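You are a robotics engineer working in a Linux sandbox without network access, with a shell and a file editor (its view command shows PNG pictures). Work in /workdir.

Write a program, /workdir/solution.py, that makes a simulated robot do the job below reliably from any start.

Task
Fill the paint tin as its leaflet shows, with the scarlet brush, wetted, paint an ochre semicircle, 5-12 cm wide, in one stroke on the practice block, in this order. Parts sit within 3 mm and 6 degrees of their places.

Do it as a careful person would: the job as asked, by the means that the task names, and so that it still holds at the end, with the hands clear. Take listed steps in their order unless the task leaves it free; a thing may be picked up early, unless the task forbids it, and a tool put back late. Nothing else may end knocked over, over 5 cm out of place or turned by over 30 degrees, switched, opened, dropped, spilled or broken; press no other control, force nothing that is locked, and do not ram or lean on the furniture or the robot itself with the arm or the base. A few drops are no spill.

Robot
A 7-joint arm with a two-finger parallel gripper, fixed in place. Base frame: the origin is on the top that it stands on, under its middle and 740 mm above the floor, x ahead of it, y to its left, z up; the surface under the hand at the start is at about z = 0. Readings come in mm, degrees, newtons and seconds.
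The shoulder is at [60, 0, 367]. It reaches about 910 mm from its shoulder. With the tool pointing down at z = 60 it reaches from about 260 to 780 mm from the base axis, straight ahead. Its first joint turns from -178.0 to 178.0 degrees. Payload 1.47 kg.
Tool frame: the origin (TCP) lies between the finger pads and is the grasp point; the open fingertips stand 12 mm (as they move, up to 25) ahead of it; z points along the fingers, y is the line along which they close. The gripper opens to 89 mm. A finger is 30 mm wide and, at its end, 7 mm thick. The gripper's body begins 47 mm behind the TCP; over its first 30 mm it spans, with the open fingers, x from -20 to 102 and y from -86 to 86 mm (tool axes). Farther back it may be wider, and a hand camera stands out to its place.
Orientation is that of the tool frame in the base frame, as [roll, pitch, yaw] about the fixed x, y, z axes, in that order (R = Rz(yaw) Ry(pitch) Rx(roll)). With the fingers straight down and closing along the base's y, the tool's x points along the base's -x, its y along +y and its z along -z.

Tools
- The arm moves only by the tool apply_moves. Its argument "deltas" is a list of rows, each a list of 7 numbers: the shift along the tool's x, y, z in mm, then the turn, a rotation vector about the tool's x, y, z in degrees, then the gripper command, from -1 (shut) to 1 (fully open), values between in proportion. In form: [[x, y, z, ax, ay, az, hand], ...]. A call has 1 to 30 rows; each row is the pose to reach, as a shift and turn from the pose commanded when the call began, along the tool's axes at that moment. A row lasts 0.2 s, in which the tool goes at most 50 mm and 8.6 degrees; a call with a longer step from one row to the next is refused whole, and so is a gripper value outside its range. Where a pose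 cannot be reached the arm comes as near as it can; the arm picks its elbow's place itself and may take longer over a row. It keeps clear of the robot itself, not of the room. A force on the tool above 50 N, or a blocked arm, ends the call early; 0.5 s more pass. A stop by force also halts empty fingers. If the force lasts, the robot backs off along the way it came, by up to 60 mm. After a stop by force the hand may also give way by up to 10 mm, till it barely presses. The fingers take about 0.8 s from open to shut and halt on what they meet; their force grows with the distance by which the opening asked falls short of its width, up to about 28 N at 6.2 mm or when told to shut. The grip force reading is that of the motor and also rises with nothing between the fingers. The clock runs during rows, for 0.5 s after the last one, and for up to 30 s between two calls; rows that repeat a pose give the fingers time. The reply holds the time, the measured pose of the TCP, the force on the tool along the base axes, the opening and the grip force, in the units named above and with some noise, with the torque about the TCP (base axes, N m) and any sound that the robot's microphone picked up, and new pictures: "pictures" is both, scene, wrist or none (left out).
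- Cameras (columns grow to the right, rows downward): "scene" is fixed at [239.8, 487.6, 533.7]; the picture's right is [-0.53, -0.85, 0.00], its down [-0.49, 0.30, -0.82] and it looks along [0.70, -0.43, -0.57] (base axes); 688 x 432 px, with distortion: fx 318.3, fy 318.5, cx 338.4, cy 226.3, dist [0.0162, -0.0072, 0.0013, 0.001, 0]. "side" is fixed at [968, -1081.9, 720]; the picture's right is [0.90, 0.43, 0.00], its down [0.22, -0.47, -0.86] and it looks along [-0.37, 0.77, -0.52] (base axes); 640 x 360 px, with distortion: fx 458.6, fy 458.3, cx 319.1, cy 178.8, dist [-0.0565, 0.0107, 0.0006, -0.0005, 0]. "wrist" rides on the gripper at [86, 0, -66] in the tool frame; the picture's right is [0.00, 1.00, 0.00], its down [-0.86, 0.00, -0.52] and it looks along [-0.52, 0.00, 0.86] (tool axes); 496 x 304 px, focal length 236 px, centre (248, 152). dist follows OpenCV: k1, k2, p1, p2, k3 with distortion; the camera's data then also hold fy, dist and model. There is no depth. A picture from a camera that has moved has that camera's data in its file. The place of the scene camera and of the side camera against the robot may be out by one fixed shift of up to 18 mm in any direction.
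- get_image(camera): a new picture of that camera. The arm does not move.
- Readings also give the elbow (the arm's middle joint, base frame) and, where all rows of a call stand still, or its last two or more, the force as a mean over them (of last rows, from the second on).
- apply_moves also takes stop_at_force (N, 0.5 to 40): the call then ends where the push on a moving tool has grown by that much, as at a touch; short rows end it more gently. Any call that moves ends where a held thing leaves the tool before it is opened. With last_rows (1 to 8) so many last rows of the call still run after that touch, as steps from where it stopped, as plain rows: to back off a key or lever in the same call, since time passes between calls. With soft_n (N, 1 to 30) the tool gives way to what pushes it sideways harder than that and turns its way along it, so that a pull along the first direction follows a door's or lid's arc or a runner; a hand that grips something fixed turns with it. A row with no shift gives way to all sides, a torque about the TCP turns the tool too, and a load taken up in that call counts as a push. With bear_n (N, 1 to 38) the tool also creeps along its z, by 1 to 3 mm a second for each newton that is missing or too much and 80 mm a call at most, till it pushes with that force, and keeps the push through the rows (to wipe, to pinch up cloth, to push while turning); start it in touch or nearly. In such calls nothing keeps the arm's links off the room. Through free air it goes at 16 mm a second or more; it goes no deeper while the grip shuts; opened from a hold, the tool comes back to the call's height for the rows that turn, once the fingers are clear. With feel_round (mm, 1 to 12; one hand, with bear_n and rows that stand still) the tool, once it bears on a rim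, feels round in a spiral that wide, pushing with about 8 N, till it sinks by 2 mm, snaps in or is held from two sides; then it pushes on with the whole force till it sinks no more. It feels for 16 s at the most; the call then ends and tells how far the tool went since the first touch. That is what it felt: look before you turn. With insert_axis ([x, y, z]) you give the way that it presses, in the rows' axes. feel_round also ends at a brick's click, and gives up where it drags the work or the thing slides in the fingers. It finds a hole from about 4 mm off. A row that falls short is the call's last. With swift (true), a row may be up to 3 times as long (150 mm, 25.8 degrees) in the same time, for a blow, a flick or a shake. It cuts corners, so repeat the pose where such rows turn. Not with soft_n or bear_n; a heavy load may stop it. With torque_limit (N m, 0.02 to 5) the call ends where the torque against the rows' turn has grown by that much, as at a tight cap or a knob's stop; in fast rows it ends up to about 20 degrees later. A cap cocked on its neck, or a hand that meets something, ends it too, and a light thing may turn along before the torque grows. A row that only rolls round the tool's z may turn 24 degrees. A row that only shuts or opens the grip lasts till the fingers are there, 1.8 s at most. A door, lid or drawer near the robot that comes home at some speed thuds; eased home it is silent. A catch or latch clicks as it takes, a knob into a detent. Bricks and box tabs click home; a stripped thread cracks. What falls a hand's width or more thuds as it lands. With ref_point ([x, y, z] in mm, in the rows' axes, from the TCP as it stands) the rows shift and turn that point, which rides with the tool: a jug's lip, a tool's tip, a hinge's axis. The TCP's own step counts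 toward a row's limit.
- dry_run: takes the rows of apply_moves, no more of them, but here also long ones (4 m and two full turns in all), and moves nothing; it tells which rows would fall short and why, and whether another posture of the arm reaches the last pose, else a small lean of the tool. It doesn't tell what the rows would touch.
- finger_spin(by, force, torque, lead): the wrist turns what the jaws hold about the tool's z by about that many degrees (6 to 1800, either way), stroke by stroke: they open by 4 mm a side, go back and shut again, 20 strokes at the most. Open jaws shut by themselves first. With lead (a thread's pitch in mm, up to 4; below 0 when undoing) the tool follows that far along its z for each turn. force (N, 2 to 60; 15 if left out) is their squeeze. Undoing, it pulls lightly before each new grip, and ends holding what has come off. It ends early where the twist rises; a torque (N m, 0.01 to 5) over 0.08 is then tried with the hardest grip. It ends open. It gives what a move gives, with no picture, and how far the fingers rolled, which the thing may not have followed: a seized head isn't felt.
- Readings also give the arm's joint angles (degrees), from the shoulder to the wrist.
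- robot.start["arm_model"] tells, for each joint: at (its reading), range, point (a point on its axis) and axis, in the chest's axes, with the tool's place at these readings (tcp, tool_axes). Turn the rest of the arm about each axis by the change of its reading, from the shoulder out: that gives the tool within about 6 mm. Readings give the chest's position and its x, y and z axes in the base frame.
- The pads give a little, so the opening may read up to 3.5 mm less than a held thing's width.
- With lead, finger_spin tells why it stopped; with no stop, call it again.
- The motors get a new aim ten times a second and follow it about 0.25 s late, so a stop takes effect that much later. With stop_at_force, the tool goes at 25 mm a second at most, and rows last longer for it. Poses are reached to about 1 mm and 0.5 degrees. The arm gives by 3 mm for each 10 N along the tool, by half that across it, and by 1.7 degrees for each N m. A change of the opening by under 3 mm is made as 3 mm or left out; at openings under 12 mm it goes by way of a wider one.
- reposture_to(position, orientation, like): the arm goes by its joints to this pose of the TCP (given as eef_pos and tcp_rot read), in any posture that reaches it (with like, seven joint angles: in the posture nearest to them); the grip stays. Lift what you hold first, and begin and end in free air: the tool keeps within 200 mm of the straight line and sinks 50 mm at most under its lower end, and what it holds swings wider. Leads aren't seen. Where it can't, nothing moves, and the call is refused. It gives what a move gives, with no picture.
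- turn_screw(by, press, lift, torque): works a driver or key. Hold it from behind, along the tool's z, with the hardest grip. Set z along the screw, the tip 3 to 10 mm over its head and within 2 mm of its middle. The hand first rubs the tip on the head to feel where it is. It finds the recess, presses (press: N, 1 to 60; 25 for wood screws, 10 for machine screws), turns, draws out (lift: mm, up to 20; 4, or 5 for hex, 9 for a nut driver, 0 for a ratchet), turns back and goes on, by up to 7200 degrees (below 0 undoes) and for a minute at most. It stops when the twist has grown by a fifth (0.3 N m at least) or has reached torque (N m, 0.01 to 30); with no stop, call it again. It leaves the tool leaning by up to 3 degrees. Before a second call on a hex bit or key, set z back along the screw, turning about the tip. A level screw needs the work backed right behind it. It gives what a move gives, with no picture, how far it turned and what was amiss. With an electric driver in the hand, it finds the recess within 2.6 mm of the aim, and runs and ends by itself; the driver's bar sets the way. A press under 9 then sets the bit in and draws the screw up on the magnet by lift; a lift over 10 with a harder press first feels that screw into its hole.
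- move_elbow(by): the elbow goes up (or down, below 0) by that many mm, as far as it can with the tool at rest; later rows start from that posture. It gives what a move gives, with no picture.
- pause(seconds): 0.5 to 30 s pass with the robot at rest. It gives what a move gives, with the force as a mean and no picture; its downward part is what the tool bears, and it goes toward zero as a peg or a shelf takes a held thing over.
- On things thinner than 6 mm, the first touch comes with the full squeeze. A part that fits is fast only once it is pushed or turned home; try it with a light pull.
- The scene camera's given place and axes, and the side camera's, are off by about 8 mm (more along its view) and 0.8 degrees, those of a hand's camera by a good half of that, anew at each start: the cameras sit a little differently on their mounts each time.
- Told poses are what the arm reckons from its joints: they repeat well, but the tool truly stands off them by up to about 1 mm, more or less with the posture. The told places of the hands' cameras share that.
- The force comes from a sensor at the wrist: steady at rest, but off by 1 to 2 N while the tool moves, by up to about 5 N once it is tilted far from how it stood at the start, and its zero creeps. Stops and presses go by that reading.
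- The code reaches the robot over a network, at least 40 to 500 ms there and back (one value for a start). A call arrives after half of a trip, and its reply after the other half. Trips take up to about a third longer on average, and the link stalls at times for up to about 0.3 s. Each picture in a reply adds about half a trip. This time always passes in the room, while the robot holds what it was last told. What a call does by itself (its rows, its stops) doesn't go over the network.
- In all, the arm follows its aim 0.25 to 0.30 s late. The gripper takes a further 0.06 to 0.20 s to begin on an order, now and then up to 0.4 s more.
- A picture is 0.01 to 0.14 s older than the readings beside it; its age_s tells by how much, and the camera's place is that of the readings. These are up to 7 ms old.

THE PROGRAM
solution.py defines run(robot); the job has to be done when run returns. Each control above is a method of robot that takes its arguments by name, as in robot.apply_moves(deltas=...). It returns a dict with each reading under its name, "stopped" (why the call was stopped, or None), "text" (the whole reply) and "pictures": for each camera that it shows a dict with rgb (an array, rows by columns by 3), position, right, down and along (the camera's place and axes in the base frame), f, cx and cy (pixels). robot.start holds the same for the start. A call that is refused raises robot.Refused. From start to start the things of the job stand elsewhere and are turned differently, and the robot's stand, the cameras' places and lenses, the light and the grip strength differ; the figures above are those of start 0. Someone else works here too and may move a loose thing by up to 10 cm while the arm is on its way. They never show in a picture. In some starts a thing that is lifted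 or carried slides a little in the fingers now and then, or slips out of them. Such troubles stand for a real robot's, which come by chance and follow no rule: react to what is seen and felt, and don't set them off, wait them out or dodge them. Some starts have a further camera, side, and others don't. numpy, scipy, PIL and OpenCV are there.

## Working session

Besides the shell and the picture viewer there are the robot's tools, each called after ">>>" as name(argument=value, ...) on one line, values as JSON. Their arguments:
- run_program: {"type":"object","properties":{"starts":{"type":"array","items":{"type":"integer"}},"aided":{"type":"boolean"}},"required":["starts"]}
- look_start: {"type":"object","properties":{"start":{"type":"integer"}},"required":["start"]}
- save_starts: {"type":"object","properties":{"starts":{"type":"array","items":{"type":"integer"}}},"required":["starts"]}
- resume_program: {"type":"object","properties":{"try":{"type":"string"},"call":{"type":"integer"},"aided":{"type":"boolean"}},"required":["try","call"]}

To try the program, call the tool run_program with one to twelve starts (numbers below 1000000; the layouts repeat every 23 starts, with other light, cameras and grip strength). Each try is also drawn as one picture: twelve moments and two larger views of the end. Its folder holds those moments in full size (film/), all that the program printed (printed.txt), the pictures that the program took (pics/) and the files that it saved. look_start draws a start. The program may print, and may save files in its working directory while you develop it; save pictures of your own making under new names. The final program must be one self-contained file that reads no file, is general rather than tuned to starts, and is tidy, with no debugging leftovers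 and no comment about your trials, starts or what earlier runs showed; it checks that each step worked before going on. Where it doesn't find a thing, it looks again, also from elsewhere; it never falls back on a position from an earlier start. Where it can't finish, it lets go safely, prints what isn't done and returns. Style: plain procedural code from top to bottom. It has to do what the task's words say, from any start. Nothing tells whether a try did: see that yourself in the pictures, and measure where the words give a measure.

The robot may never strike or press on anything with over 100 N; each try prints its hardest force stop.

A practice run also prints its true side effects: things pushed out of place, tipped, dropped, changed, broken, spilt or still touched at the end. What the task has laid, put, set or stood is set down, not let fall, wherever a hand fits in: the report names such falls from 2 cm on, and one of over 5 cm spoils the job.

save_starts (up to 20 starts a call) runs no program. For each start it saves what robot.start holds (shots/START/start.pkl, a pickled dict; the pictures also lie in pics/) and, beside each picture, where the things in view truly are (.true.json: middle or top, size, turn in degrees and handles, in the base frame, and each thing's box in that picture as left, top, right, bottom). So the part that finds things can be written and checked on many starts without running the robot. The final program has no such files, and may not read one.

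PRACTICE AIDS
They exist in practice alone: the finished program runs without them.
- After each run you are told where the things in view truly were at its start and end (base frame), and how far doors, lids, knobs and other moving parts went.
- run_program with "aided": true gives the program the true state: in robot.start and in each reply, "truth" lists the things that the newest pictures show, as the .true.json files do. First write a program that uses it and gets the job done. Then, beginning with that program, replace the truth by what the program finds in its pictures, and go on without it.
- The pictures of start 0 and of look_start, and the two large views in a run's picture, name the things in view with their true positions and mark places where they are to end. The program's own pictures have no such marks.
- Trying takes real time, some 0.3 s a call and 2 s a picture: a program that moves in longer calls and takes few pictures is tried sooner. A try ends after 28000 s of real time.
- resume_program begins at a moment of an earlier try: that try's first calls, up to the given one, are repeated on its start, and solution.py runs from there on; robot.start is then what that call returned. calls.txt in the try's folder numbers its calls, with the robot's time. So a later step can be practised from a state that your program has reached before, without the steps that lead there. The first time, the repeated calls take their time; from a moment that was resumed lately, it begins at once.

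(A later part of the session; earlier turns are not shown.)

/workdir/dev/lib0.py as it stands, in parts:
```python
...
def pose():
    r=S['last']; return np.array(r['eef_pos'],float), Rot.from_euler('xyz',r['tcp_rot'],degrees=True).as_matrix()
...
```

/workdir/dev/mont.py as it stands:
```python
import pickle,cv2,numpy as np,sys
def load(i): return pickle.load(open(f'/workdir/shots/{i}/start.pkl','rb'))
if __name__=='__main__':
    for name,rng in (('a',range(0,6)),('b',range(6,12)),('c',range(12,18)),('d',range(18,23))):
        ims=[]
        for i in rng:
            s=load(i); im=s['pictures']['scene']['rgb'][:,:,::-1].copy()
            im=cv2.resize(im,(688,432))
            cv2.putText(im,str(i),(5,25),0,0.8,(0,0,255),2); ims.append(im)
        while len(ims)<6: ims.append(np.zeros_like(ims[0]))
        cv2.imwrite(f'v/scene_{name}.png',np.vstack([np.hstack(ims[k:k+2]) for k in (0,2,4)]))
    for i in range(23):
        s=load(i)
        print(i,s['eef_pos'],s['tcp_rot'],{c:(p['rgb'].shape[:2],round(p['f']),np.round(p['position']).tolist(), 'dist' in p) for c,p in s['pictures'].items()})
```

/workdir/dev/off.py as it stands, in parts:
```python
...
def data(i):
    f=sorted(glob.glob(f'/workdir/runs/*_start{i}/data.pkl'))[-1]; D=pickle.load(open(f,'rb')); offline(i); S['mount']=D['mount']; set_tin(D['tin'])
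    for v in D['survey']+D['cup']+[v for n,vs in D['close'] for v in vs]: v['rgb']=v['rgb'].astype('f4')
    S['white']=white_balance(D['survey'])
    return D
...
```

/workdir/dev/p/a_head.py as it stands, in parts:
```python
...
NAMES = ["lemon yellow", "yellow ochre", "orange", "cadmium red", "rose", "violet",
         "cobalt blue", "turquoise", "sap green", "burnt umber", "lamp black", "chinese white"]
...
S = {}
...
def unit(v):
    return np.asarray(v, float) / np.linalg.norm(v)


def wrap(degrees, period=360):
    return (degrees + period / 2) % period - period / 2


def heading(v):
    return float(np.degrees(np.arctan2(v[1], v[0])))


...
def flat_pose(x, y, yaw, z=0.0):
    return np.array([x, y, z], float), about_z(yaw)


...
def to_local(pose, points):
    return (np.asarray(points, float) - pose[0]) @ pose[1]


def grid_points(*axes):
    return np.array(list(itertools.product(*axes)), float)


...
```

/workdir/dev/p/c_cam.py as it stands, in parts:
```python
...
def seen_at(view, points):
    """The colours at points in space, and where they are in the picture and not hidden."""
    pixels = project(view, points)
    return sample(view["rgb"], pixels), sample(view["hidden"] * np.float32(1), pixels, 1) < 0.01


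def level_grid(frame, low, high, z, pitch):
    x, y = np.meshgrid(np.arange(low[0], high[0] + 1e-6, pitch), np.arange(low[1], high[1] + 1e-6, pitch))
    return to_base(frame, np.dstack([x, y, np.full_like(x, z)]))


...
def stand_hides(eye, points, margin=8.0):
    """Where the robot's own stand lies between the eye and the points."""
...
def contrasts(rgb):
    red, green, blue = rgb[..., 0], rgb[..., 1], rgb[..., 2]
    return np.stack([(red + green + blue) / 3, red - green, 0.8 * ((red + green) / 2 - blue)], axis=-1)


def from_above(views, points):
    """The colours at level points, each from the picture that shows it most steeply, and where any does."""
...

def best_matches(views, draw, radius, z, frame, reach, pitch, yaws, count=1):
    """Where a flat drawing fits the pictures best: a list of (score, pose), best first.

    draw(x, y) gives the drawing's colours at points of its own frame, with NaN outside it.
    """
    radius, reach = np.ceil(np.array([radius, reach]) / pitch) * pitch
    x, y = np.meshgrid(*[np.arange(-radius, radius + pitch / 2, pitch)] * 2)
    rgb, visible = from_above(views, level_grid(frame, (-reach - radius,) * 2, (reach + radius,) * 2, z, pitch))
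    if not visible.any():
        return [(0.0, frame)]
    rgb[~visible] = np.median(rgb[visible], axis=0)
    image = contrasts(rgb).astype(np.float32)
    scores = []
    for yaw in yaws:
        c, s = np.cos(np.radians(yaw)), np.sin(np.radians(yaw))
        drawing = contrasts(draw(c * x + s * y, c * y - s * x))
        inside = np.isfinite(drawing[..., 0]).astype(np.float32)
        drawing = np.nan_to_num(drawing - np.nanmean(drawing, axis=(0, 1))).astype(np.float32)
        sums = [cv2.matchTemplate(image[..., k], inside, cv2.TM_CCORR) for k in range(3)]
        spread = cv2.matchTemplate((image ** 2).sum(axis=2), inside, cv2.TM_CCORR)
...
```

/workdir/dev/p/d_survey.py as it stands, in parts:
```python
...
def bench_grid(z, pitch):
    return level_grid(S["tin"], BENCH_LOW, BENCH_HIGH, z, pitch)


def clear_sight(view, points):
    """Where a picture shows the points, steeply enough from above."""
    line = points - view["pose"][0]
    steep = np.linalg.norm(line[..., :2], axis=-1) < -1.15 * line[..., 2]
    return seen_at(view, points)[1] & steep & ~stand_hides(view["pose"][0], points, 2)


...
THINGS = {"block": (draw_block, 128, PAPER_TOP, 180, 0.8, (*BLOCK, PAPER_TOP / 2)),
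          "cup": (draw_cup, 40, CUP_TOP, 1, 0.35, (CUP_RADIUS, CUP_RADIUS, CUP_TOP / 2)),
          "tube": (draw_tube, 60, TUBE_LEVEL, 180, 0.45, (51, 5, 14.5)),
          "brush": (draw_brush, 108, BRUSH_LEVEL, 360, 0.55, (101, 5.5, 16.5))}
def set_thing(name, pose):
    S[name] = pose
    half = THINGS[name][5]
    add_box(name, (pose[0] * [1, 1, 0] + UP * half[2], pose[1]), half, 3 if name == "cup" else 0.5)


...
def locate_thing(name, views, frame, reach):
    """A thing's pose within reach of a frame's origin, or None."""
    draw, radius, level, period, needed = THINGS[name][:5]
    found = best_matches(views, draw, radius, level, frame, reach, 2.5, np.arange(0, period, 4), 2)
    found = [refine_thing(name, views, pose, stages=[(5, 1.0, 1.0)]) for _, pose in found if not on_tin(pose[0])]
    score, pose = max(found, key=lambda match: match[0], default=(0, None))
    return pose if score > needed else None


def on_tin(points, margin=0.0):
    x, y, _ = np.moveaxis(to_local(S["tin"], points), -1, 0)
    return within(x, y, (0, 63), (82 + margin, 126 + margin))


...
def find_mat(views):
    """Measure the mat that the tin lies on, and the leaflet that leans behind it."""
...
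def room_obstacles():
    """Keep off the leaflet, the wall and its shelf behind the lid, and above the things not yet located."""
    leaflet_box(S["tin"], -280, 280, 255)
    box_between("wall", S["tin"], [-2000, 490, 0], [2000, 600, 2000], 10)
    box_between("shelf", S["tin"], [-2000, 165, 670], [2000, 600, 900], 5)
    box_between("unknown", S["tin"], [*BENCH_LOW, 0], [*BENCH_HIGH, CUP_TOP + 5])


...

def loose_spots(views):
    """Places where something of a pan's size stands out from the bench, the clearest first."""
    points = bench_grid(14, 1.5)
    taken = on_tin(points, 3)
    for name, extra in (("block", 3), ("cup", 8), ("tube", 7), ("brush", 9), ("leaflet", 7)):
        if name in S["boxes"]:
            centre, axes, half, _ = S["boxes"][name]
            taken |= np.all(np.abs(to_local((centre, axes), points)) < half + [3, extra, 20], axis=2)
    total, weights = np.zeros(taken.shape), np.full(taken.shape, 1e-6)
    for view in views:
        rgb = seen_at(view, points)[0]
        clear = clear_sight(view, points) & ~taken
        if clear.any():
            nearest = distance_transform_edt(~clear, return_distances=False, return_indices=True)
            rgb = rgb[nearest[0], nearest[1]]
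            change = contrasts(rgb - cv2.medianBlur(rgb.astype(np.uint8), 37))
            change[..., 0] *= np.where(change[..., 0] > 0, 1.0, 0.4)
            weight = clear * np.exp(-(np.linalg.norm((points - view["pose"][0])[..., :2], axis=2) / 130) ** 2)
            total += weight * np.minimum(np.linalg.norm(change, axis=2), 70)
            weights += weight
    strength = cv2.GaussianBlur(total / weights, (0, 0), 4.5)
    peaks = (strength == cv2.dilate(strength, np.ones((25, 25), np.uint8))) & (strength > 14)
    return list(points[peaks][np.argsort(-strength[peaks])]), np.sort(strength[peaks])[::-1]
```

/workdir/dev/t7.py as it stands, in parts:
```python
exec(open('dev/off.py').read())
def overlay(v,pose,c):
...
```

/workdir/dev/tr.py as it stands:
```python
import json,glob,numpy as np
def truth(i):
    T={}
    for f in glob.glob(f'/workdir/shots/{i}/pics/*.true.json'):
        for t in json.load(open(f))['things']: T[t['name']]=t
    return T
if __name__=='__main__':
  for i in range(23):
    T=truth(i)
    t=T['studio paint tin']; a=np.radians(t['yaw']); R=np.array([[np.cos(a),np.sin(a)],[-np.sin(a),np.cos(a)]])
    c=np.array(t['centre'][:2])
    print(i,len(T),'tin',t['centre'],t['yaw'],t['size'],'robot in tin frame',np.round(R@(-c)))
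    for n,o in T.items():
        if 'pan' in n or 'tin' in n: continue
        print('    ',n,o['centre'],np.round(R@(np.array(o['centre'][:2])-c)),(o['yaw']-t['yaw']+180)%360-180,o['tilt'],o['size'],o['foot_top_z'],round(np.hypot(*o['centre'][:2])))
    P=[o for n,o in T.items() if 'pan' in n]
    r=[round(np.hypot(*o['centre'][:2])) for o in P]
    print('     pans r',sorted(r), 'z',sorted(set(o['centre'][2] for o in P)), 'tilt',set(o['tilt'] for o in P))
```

```bash
cd /workdir
python3 - <<'EOF'
p='dev/p/c_cam.py'; s=open(p).read()
s=s.replace("def best_matches(views, draw, radius, z, frame, reach, pitch, yaws, count=1):","def best_matches(views, draw, radius, z, frame, reach, pitch, yaws, count=1, skip=None):")
s=s.replace('''    rgb, visible = from_above(views, level_grid(frame, (-reach - radius,) * 2, (reach + radius,) * 2, z, pitch))
''','''    points = level_grid(frame, (-reach - radius,) * 2, (reach + radius,) * 2, z, pitch)
    rgb, visible = from_above(views, points)
    if skip is not None:
        visible &= ~skip(points)
''')
s=s.replace("    rgb[~visible] = np.median(rgb[visible], axis=0)\n","    rgb = filled(rgb, visible)\n")
s=s.replace('''def best_matches(''','''def filled(rgb, known):
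    """The picture with each unknown spot in the colour of the nearest known one."""
    rows, columns = distance_transform_edt(~known, return_distances=False, return_indices=True)
    return np.where(known[..., None], rgb, cv2.blur(rgb[rows, columns], (15, 15)))


def best_matches(''')
open(p,'w').write(s)
p='dev/p/d_survey.py'; s=open(p).read()
s=s.replace('''np.arange(0, period, 4), 2)
''','''np.arange(0, period, 4), 2,
                         lambda points: taken(points, name))
''').replace(" for _, pose in found if not on_tin(pose[0])]"," for _, pose in found]").replace("key=lambda match: match[0], default=(0, None))","key=lambda match: match[0])")
a=s.index("def loose_spots")
s=s[:a]+'''def taken(points, but=None):
    """Where the tin and the other things that are known stand."""
    covered = on_tin(points, 4)
    for name, extra in (("block", 3), ("cup", 8), ("tube", 7), ("brush", 9), ("leaflet", 7)):
        if name in S["boxes"] and name != but:
            centre, axes, half, _ = S["boxes"][name]
            covered |= np.all(np.abs(to_local((centre, axes), points)) < half + [3, extra, 60], axis=-1)
    return covered


def peaks_of(strength, points, least):
    strength = cv2.GaussianBlur(strength, (0, 0), 4.5)
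    peaks = (strength == cv2.dilate(strength, np.ones((25, 25), np.uint8))) & (strength > least)
    return list(points[peaks][np.argsort(-strength[peaks])])


def loose_spots(views):
    """Places where something of a pan's size stands out from the bench, the clearest first."""
    points = bench_grid(14, 1.5)
    free = ~taken(points)
    total, weights = np.zeros(free.shape), np.full(free.shape, 1e-6)
    for view in views:
        clear = clear_sight(view, points) & free
        if clear.any():
            rgb = filled(seen_at(view, points)[0], clear)
            change = contrasts(rgb - cv2.medianBlur(rgb.astype(np.uint8), 37))
            change[..., 0] *= np.where(change[..., 0] > 0, 1.0, 0.4)
            weight = clear * np.exp(-(np.linalg.norm((points - view["pose"][0])[..., :2], axis=2) / 130) ** 2)
            total += weight * np.minimum(np.linalg.norm(change, axis=2), 70)
            weights += weight
    return peaks_of(total / weights, points, 17)


'''
open(p,'w').write(s)
EOF
cat > dev/t8.py <<'EOF'
exec(open('dev/off.py').read())
out=[]
for i in map(int,sys.argv[1:]):
    D=data(i); vs=D['survey']; tin=S['tin']; T=truth(i); room_obstacles(); t=time.time()
    find_mat(vs)
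    for n in THINGS: set_thing(n,locate_thing(n,vs,flat_pose(*tin[0][:2],heading(tin[1][:,0])),450))
    spots=loose_spots(vs); N=[n for n in T if 'pan' in n]; P=np.array([T[n]['centre'] for n in N]); d=np.linalg.norm(np.array(spots)[:,None,:2]-P[None,:,:2],axis=2)
    print(i,[to_local(tin,S[n][0])[:2].round().tolist() for n in THINGS],'rank',sorted(d.argmin(0).tolist())[-3:],d.min(0).max().round(),len(spots),round(time.time()-t,1))
    for v in vs+[v for n,w in D['close'] for v in w]:
        for n in N:
            o=v['truth'].get(n)
            if not o or o['tilt']>50: continue
            c=np.array(o['centre']); e=v['pose'][0]-c
            if np.linalg.norm(e)>330 or unit(e)[2]<.7 or stand_hides(v['pose'][0],c): continue
            rgb,ok=seen_at(v,c+grid_points((-2,0,2),(-2,0,2),(5,)))
            if ok.all() and rgb.std(0).max()<10: out.append((NAMES.index(n[:-10]),np.median(rgb,0)/S['white'],i,np.degrees(np.arccos(unit(e)[2]))))
pickle.dump(out,open('dev/cols.pkl','wb'))
EOF
python3 dev/t8.py 2 4 6 14 16 18 20 22; cat > dev/t9.py <<'EOF'
exec(open('dev/off.py').read())
o=pickle.load(open('dev/cols.pkl','rb'))
for k in range(12):
    c=np.array([x[1] for x in o if x[0]==k]); con=contrasts(c); a=c[:,0]-(c[:,1]+c[:,2])/2; b=.866*(c[:,1]-c[:,2]); h=np.degrees(np.arctan2(b,a)); h=np.median(h)+wrap(h-np.median(h)); ch=np.hypot(a,b)
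    print('%-14s n%3d'%(NAMES[k],len(c)),np.median(c,0).round(),'hue',np.percentile(h,[0,5,50,95,100]).round(),'chroma',np.percentile(ch,[0,5,50,95,100]).round(),'max',np.percentile(c.max(1),[0,5,50,95,100]).round())
EOF
python3 dev/t9.py
```

```text
2 [[206.0, -7.0], [150.0, 142.0], [-202.0, 148.0], [274.0, 94.0]] rank [9, 10, 11] 9.0 26 7.5
4 [[205.0, -10.0], [150.0, 140.0], [-200.0, 151.0], [276.0, 90.0]] rank [9, 10, 11] 8.0 27 10.3
6 [[205.0, -10.0], [149.0, 139.0], [-196.0, 150.0], [275.0, 89.0]] rank [9, 10, 16] 5.0 28 10.0
14 [[205.0, -10.0], [150.0, 140.0], [-200.0, 152.0], [276.0, 90.0]] rank [9, 10, 11] 7.0 27 9.8
16 [[205.0, -9.0], [150.0, 140.0], [-200.0, 151.0], [276.0, 90.0]] rank [9, 10, 11] 4.0 26 9.2
18 [[205.0, -10.0], [150.0, 140.0], [-199.0, 151.0], [276.0, 89.0]] rank [9, 13, 20] 7.0 26 8.9
20 [[205.0, -10.0], [150.0, 140.0], [-201.0, 150.0], [276.0, 90.0]] rank [9, 10, 11] 4.0 29 11.2
22 [[205.0, -10.0], [150.0, 139.0], [-198.0, 152.0], [276.0, 89.0]] rank [9, 10, 11] 4.0 24 10.7
lemon yellow   n 41 [238. 242. 107.] hue [54. 55. 60. 66. 72.] chroma [ 26.  54. 133. 165. 185.] max [182. 203. 242. 255. 255.]
yellow ochre   n 20 [201. 148.  62.] hue [34. 35. 37. 40. 46.] chroma [ 84.  97. 119. 135. 136.] max [146. 159. 201. 238. 238.]
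orange         n 27 [231. 120.  55.] hue [15. 16. 19. 22. 23.] chroma [ 98. 112. 148. 178. 180.] max [205. 211. 231. 254. 255.]
cadmium red    n 16 [230.  86.  82.] hue [-2. -1.  0.  2.  3.] chroma [117. 118. 132. 167. 177.] max [178. 190. 230. 245. 247.]
rose           n 23 [239. 127. 184.] hue [-72. -49. -32. -18. -17.] chroma [ 59.  70.  98. 112. 116.] max [184. 189. 240. 254. 255.]
violet         n 25 [128.  88. 182.] hue [-101. -101.  -96.  -86.  -84.] chroma [64. 65. 78. 91. 98.] max [127. 141. 182. 222. 238.]
cobalt blue    n 20 [ 71.  95. 213.] hue [-130. -130. -129. -128. -128.] chroma [ 77.  91. 127. 148. 149.] max [133. 155. 213. 233. 247.]
turquoise      n 29 [ 63. 169. 183.] hue [-184. -181. -174. -171. -169.] chroma [ 82.  88. 107. 131. 138.] max [151. 151. 183. 236. 250.]
sap green      n 31 [ 94. 164.  71.] hue [101. 102. 106. 117. 118.] chroma [ 52.  58.  77.  90. 106.] max [118. 129. 164. 201. 206.]
burnt umber    n 23 [114.  81.  71.] hue [ 9. 11. 17. 20. 20.] chroma [25. 26. 34. 48. 53.] max [ 76.  89. 114. 160. 170.]
lamp black     n 21 [86. 83. 82.] hue [-119. -103.   22.   40.   42.] chroma [ 2.  3.  7. 14. 15.] max [ 67.  67.  86. 125. 126.]
chinese white  n 51 [237. 233. 234.] hue [-139. -134.   25.  113.  198.] chroma [ 0.  1.  9. 27. 33.] max [163. 187. 241. 263. 274.]
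```

```bash
cd /workdir; ls dev dev/p; wc -l dev/p/*
```

```text
dev:
cal.py
cal1.pkl
cols.pkl
crops.py
e1.py
e2.py
e3.py
e4.py
e5.py
e6.py
e7.py
fake.py
geo.py
kin.py
lib0.py
mont.py
off.py
p
rect.py
show.py
t1.py
t2.py
t3.py
t4.py
t5.py
t6.py
t7.py
t8.py
t9.py
tr.py
tr2.py

dev/p:
a_head.py
b_arm.py
c_cam.py
d_survey.py
e_pan.py
z_collect.py
  106 dev/p/a_head.py
  271 dev/p/b_arm.py
  347 dev/p/c_cam.py
  184 dev/p/d_survey.py
  129 dev/p/e_pan.py
   40 dev/p/z_collect.py
 1077 total
```

```bash
cd /workdir; cat dev/p/a_head.py dev/p/b_arm.py
```

```text
"""Fill the paint tin as its leaflet shows, then paint an ochre semicircle on the practice block.

Lengths are in mm and angles in degrees. A pose is a pair (position, rotation matrix) in the base
frame. The tin's own frame has x along the rows of wells and y towards the open lid.
"""
import itertools

import cv2
import numpy as np
from scipy.ndimage import distance_transform_edt, gaussian_filter1d
from scipy.optimize import least_squares, linear_sum_assignment
from scipy.spatial.transform import Rotation

# The leaflet's order: the row by the hinge from left to right, then the front row, then the tube.
NAMES = ["lemon yellow", "yellow ochre", "orange", "cadmium red", "rose", "violet",
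         "cobalt blue", "turquoise", "sap green", "burnt umber", "lamp black", "chinese white"]
COLOURS = np.array([[235, 215, 30], [190, 140, 45], [238, 110, 20], [210, 35, 30], [225, 90, 160],
                    [95, 45, 150], [35, 70, 185], [25, 150, 155], [60, 135, 35], [100, 58, 35],
                    [35, 35, 38], [235, 235, 228]], float)
OCHRE, WHITE = 1, 11
EDGE_CONTRAST = 1.2
MAT_GREY = (105, 113, 110)

# Sizes of the things. Heights count from the table top.
MAT_TOP, TRAY_TOP, WELL_FLOOR, CHART_TOP, PAPER_TOP, CUP_TOP = 12.0, 21.0, 16.0, 14.0, 20.0, 62.0
TRAY = np.array([79.15, 60.05])
WELLS = np.array([[-59.5 + 23.8 * i, y] for y in (36.0, -10.0) for i in range(6)])
SWATCHES = np.array([[-59.7 + 23.9 * i, y, CHART_TOP] for y in (160.2, 105.0) for i in range(6)])
GROOVE = np.array([0.0, -46.5])
PAN, PAINT, LETTERING, STRIPE = np.array([9.5, 15.0, 5.5]), (8.2, 13.7), 2.0, -2.2
BLOCK = np.array([85.0, 62.5])
CUP_RADIUS, TUBE_LEVEL, BRUSH_LEVEL = 33.0, 24.0, 27.0
BENCH_LOW, BENCH_HIGH, LEAFLET_LEAN = (-450, -310), (450, 290), 25.0

# The hand: its camera, and how far the fingertips stand ahead of the TCP at each opening.
CAMERA_AT = np.array([86.0, 0.0, -66.0])
CAMERA_AXES = Rotation.from_matrix([[0, -0.8557, -0.5175], [1, 0, 0], [0, -0.5175, 0.8557]]).as_matrix()
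TIP_GAPS, TIP_AHEAD = [0, 9, 19, 30, 40, 50, 70, 89], [24.5, 25.2, 25.3, 25.0, 24.1, 22.9, 19.0, 12.0]
UP = np.array([0.0, 0.0, 1.0])

S = {}


class Trouble(Exception):
    """A step did not work out; the caller may look again and retry."""


# ---------------------------------------------------------------- geometry

def turn(axis, degrees):
    return cv2.Rodrigues(np.asarray(axis, float) * np.radians(degrees))[0]


def about_x(degrees):
    return turn([1, 0, 0], degrees)


def about_y(degrees):
    return turn([0, 1, 0], degrees)


def about_z(degrees):
    return turn([0, 0, 1], degrees)


def rotation_vector(R):
    return Rotation.from_matrix(R).as_rotvec(degrees=True)


def unit(v):
    return np.asarray(v, float) / np.linalg.norm(v)


def wrap(degrees, period=360):
    return (degrees + period / 2) % period - period / 2


def heading(v):
    return float(np.degrees(np.arctan2(v[1], v[0])))


def hand_down(yaw, tilt=0.0):
    """Fingers down with the camera on the side that yaw points to; a positive tilt lifts the camera."""
    return about_z(yaw) @ np.diag([1.0, -1.0, -1.0]) @ about_y(tilt)


def flat_pose(x, y, yaw, z=0.0):
    return np.array([x, y, z], float), about_z(yaw)


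def to_base(pose, points):
    return np.asarray(points, float) @ pose[1].T + pose[0]


def to_local(pose, points):
    return (np.asarray(points, float) - pose[0]) @ pose[1]


def grid_points(*axes):
    return np.array(list(itertools.product(*axes)), float)


def tip_ahead(gap):
    return float(np.interp(gap, TIP_GAPS, TIP_AHEAD))


# ---------------------------------------------------------------- arm model

def learn_arm(start):
    model, chest = start["arm_model"], np.array(start["chest position"])
    S["arm"] = {"at": np.array(model["at"]), "range": np.array(model["range"]),
                "point": np.array(model["point"]) + chest,
                "axis": np.array([unit(a) for a in model["axis"]]),
                "tcp": np.array(model["tcp"]) + chest,
                "tool": Rotation.from_matrix(np.array(model["tool_axes"]).T).as_matrix()}
    S["shoulder"] = S["arm"]["point"][1]


def forward(q):
    """The tool's position and rotation, and each joint's point and axis."""
    arm, R, t = S["arm"], np.eye(3), np.zeros(3)
    points, axes = np.empty((7, 3)), np.empty((7, 3))
    for i in range(7):
        points[i], axes[i] = R @ arm["point"][i] + t, R @ arm["axis"][i]
        R = R @ turn(arm["axis"][i], q[i] - arm["at"][i])
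        t = points[i] - R @ arm["point"][i]
    return R @ arm["tcp"] + t, R @ arm["tool"], points, axes


def solve_near(p, R, seed, tidy=False):
    """Joint angles for a pose, from a seed; tidy also brings the elbow over the arm's plane."""
    q, weight = np.array(seed, float), np.array([0, 0, 1, 0, 0.25, 0, 0])
    for step in range(45):
        here, axes_now, points, axes = forward(q)
        error = np.r_[p - here, 200 * cv2.Rodrigues(R @ axes_now.T)[0].ravel()]
        miss = np.linalg.norm(error)
        if miss < 0.2 and (not tidy or step > 10):
            return q
        if step > 20 and miss > 15:
            return None
        J = np.r_[np.cross(axes, here - points).T, 200 * axes.T]
        change = np.degrees(J.T @ np.linalg.solve(J @ J.T + 16 * np.eye(6), error))
        if tidy and step < 14:
            null = np.linalg.svd(J)[2][-1]
            change -= null * np.clip(0.7 * (null @ (weight * q)) / (null @ (weight * null) + 0.02), -10, 10)
        q += change * min(1.0, 25 / max(np.abs(change).max(), 1e-9))
    return None


def within_limits(q, margin=4.0):
    low, high = S["arm"]["range"].T
    return q is not None and np.all(q > low + margin) and np.all(q < high - margin) and q[3] > 28


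def postures(p, R):
    """The elbow-up postures that reach a pose, the plainest first."""
    wrist = p - 247 * R[:, 2] - S["shoulder"]
    if np.linalg.norm(wrist) > 715:
        return []
    found = []
    seeds = [(0, 30)] if R[2, 2] < -0.9 else [(0, 0), (90, 60), (-90, 60)]
    for fifth, sixth in seeds:
        q = np.array([heading(wrist), 25, 0, 120, fifth, sixth, 0.0])
        M = forward(q)[1].T @ R
        q[6] = np.degrees(np.arctan2(M[1, 0] - M[0, 1], M[0, 0] + M[1, 1]))
        q = solve_near(p, R, q, tidy=True)
        if q is not None:
            q[::2] = wrap(q[::2])
            if within_limits(q) and abs(q[2]) < 60 and all(np.abs(q - k).max() > 15 for k in found):
                found.append(q)
    return sorted(found, key=awkwardness)


def awkwardness(q):
    return (0.3 * abs(q[2]) + 0.15 * abs(q[4]) + max(0, 55 - q[3]) + 2 * max(0, q[3] - 170)
            + max(0, abs(q[6]) - 150) + max(0, abs(q[4]) - 150) + max(0, -q[5] - 75))


# ---------------------------------------------------------------- obstacles

def add_box(name, pose, half, margin=1.0):
    S["boxes"][name] = (np.array(pose[0], float), np.array(pose[1], float), np.array(half, float), margin)
    S["packed"] = {}


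def drop_box(name):
    S["boxes"].pop(name, None)
    S["packed"] = {}


def box_between(name, frame, low, high, margin=1.0):
    low, high = np.array(low, float), np.array(high, float)
    add_box(name, (to_base(frame, (low + high) / 2), frame[1]), (high - low) / 2, margin)


def room_around(balls, ignore=()):
    """The least free distance between balls (x, y, z, radius) and the known obstacles."""
    key = tuple(ignore)
    if key not in S["packed"]:
        kept = [box for name, box in S["boxes"].items() if name not in ignore]
        S["packed"][key] = [np.array(column) for column in zip(*kept)]
    centre, axes, half, margin = S["packed"][key]
    over = np.abs((balls[None, :, :3] - centre[:, None]) @ axes) - half[:, None]
    distance = np.linalg.norm(np.maximum(over, 0), axis=2) + np.minimum(over.max(axis=2), 0)
    return float((distance - balls[:, 3] - margin[:, None]).min())


def hand_balls(gap):
    """Balls in the tool frame that cover the hand at an opening."""
    key = round(gap)
    if key not in S["hands"]:
        tip, half = tip_ahead(key), key / 2
        side = [[x, half + y, tip - z, 0] for x in (-15, -7.5, 0, 7.5, 15)
                for y, z in ((0, 0), (7, 0), (0, 7), (7, 7), (0, 16), (13, 16), (13, 30), (0, 30))]
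        side += [[x, half + 8, tip - 48, 12] for x in (-8, 8)]
        side += [[0, half * 0.85 + 26, tip - 60, 13], [0, half * 0.72 + 43, tip - 78, 14]]
        side += [[x, y, -49, 3] for x in (-23, 23) for y in (0, 25, 49)]
        side += [[0, 26, -74, 29], [0, 22, -106, 35], [0, 16, -136, 40]]
        middle = [[91, 0, -83, 24], [60, 0, -108, 14], [-42, 0, -102, 30],
                  [0, 0, -172, 52], [0, 0, -215, 46], [0, 0, -255, 48]]
        S["hands"][key] = np.r_[side, np.array(side) * [1, -1, 1, 1], middle]
    return S["hands"][key]


def hand_room(p, R, gap, ignore=(), load=None):
    balls = hand_balls(gap) if load is None else np.r_[hand_balls(gap), load]
    return room_around(np.c_[balls[:, :3] @ R.T + p, balls[:, 3]], ignore)


def arm_room(points):
    along = np.linspace(0, 1, 5)[:, None]
    return room_around(np.c_[points[5] + along * (points[3] - points[5]), [68, 78, 72, 72, 80]], ("column",))


def posture_room(q, gap, ignore=(), load=None):
    p, R, points, _ = forward(q)
    return min(hand_room(p, R, gap, ignore, load), arm_room(points))


def posture_for(p, R, gap, ignore=(), load=None, room=0.0):
    """A posture for the pose in which hand and arm are free, or None."""
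    if hand_room(p, R, gap, ignore, load) >= room:
        for q in postures(p, R):
            if arm_room(forward(q)[2]) >= 0:
                return q
    return None


def follow_poses(q, poses, gap, ignore=(), load=None, room=0.0):
    """The posture after passing through the poses from q, or None if one is blocked or out of reach."""
    for p, R in poses:
        q = solve_near(p, R, q)
        if not within_limits(q, 2) or posture_room(q, gap, ignore, load) < room:
            return None
    return q


def stand_obstacles():
    base = flat_pose(0, 0, 0)
    box_between("table", base, [-2000, -2000, -100], [2000, 2000, 0])
    box_between("stand", base, [-141, -132, 67], [141, 219, 101], 4)
    box_between("foot", base, [-100, -100, 0], [100, 110, 70], 4)
    box_between("column", base, [-15, -75, 100], [135, 75, 470], 8)
    box_between("post", base, [-135, 140, 100], [-65, 210, 900], 8)


# ---------------------------------------------------------------- moving

def command(name, **arguments):
    try:
        reply = getattr(S["robot"], name)(**arguments)
    except S["robot"].Refused as refusal:
        raise Trouble(f"{name} was refused: {refusal}")
    S["now"] = reply
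    return reply


def tool_pose():
    now = S["now"]
    return np.array(now["eef_pos"], float), Rotation.from_euler("xyz", now["tcp_rot"], degrees=True).as_matrix()


def joints():
    return np.array(S["now"]["joint angles"], float)


def opening():
    return float(S["now"]["finger_gap"])


def run_rows(poses, **options):
    """One call through the poses; tells whether something stopped it."""
    here, axes = tool_pose()
    rows = [[float(v) for v in (*(axes.T @ (p - here)), *rotation_vector(axes.T @ R), S["grip"])]
            for p, R in poses]
    return bool(command("apply_moves", deltas=rows, **options)["stopped"])


def move_to(p, R=None, step=30.0, **options):
    """Move straight to a pose; tells whether something stopped the move."""
    while True:
        here, axes = tool_pose()
        spin = rotation_vector(axes.T @ (axes if R is None else R))
        count = int(max(1, np.ceil(np.linalg.norm(p - here) / step), np.ceil(np.linalg.norm(spin) / 7)))
        parts = [i / count for i in range(1, min(count, 29) + 1)]
        poses = [(here + (p - here) * t, axes @ turn(spin, t)) for t in parts + parts[-1:]]
        stopped = run_rows(poses, **options)
        if stopped or count <= 29:
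            return stopped


def move_by(shift, step=30.0, **options):
    return move_to(tool_pose()[0] + shift, None, step, **options)


def set_opening(gap):
    S["grip"] = float(np.clip(gap / 44.5 - 1, -1, 1))
    run_rows([tool_pose()] * 2)


def way_is_free(route, gap, load):
    """Whether the straight joint moves through the postures keep off all obstacles."""
    first, last = (posture_room(q, gap, (), load) for q in (route[0], route[-1]))
    start, end = forward(route[0])[0], forward(route[-1])[0]
    for a, b in zip(route, route[1:]):
        count = int(np.ceil(np.abs((b - a) * [3, 3, 2, 2, 1, 1, 0.5]).max() / 4)) + 1
        for t in np.arange(1, count + 1) / count:
            q = a + t * (b - a)
            p = forward(q)[0]
            need = min(7, first - 1 + 0.1 * np.linalg.norm(p - start), last - 1 + 0.1 * np.linalg.norm(p - end))
            if posture_room(q, gap, (), load) < need:
                return False
    return True


def plan_way(begin, goal, gap, load):
    """Postures from begin to goal, over the lowest of several arches that is free."""
    start, end = forward(begin)[0], forward(goal)[0]
    count = int(np.ceil(np.abs((goal - begin) * [1 / 30, 1 / 25, 1 / 45, 1 / 40, 1 / 60, 1 / 45, 1 / 400]).max()))
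    for lift, pull in ((0, 0), (20, 0), (45, 0), (45, 70), (90, 0), (90, 90), (160, 60), (160, 170), (240, 220)):
        parts = [i / count for i in range(1, count)]
        route = [begin]
        for t in ([0] + parts + [1] if lift else parts):
            q = begin + t * (goal - begin)
            p, R = forward(q)[:2]
            outward = (p - S["shoulder"]) * [1, 1, 0]
            p = p - unit(outward) * np.clip(np.linalg.norm(outward) - 330, 0, pull)
            p[2] = start[2] + t * (end[2] - start[2]) + lift
            route.append(solve_near(p, R, q))
        route.append(goal)
        if all(within_limits(q, 1) for q in route[1:]) and way_is_free(route, gap, load):
            return route[1:]
    return None


def travel(goal):
    """Go through free air to a posture, with whatever is held."""
    begin, gap, load = joints(), opening(), S["load"]
    route = plan_way(begin, goal, gap, load)
    if route is None:
        middle = np.array([(begin[0] + goal[0]) / 2, 0, 0, 130, 0, 50, (begin[6] + goal[6]) / 2])
        legs = plan_way(begin, middle, gap, load), plan_way(middle, goal, gap, load)
        if None in legs:
            raise Trouble("no free way")
        route = legs[0] + legs[1]
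    for q in route:
        p, R = forward(q)[:2]
        reply = command("reposture_to", position=p.tolist(), like=q.tolist(),
                        orientation=Rotation.from_matrix(R).as_euler("xyz", degrees=True).tolist())
        if reply["stopped"]:
            raise Trouble(f"stopped on the way: {reply['stopped']}")


def effort(q):
    return awkwardness(q) + 0.12 * np.abs((q - joints()) * [1, 1, 1, 1, 1, 1, 0.6]).max()
```

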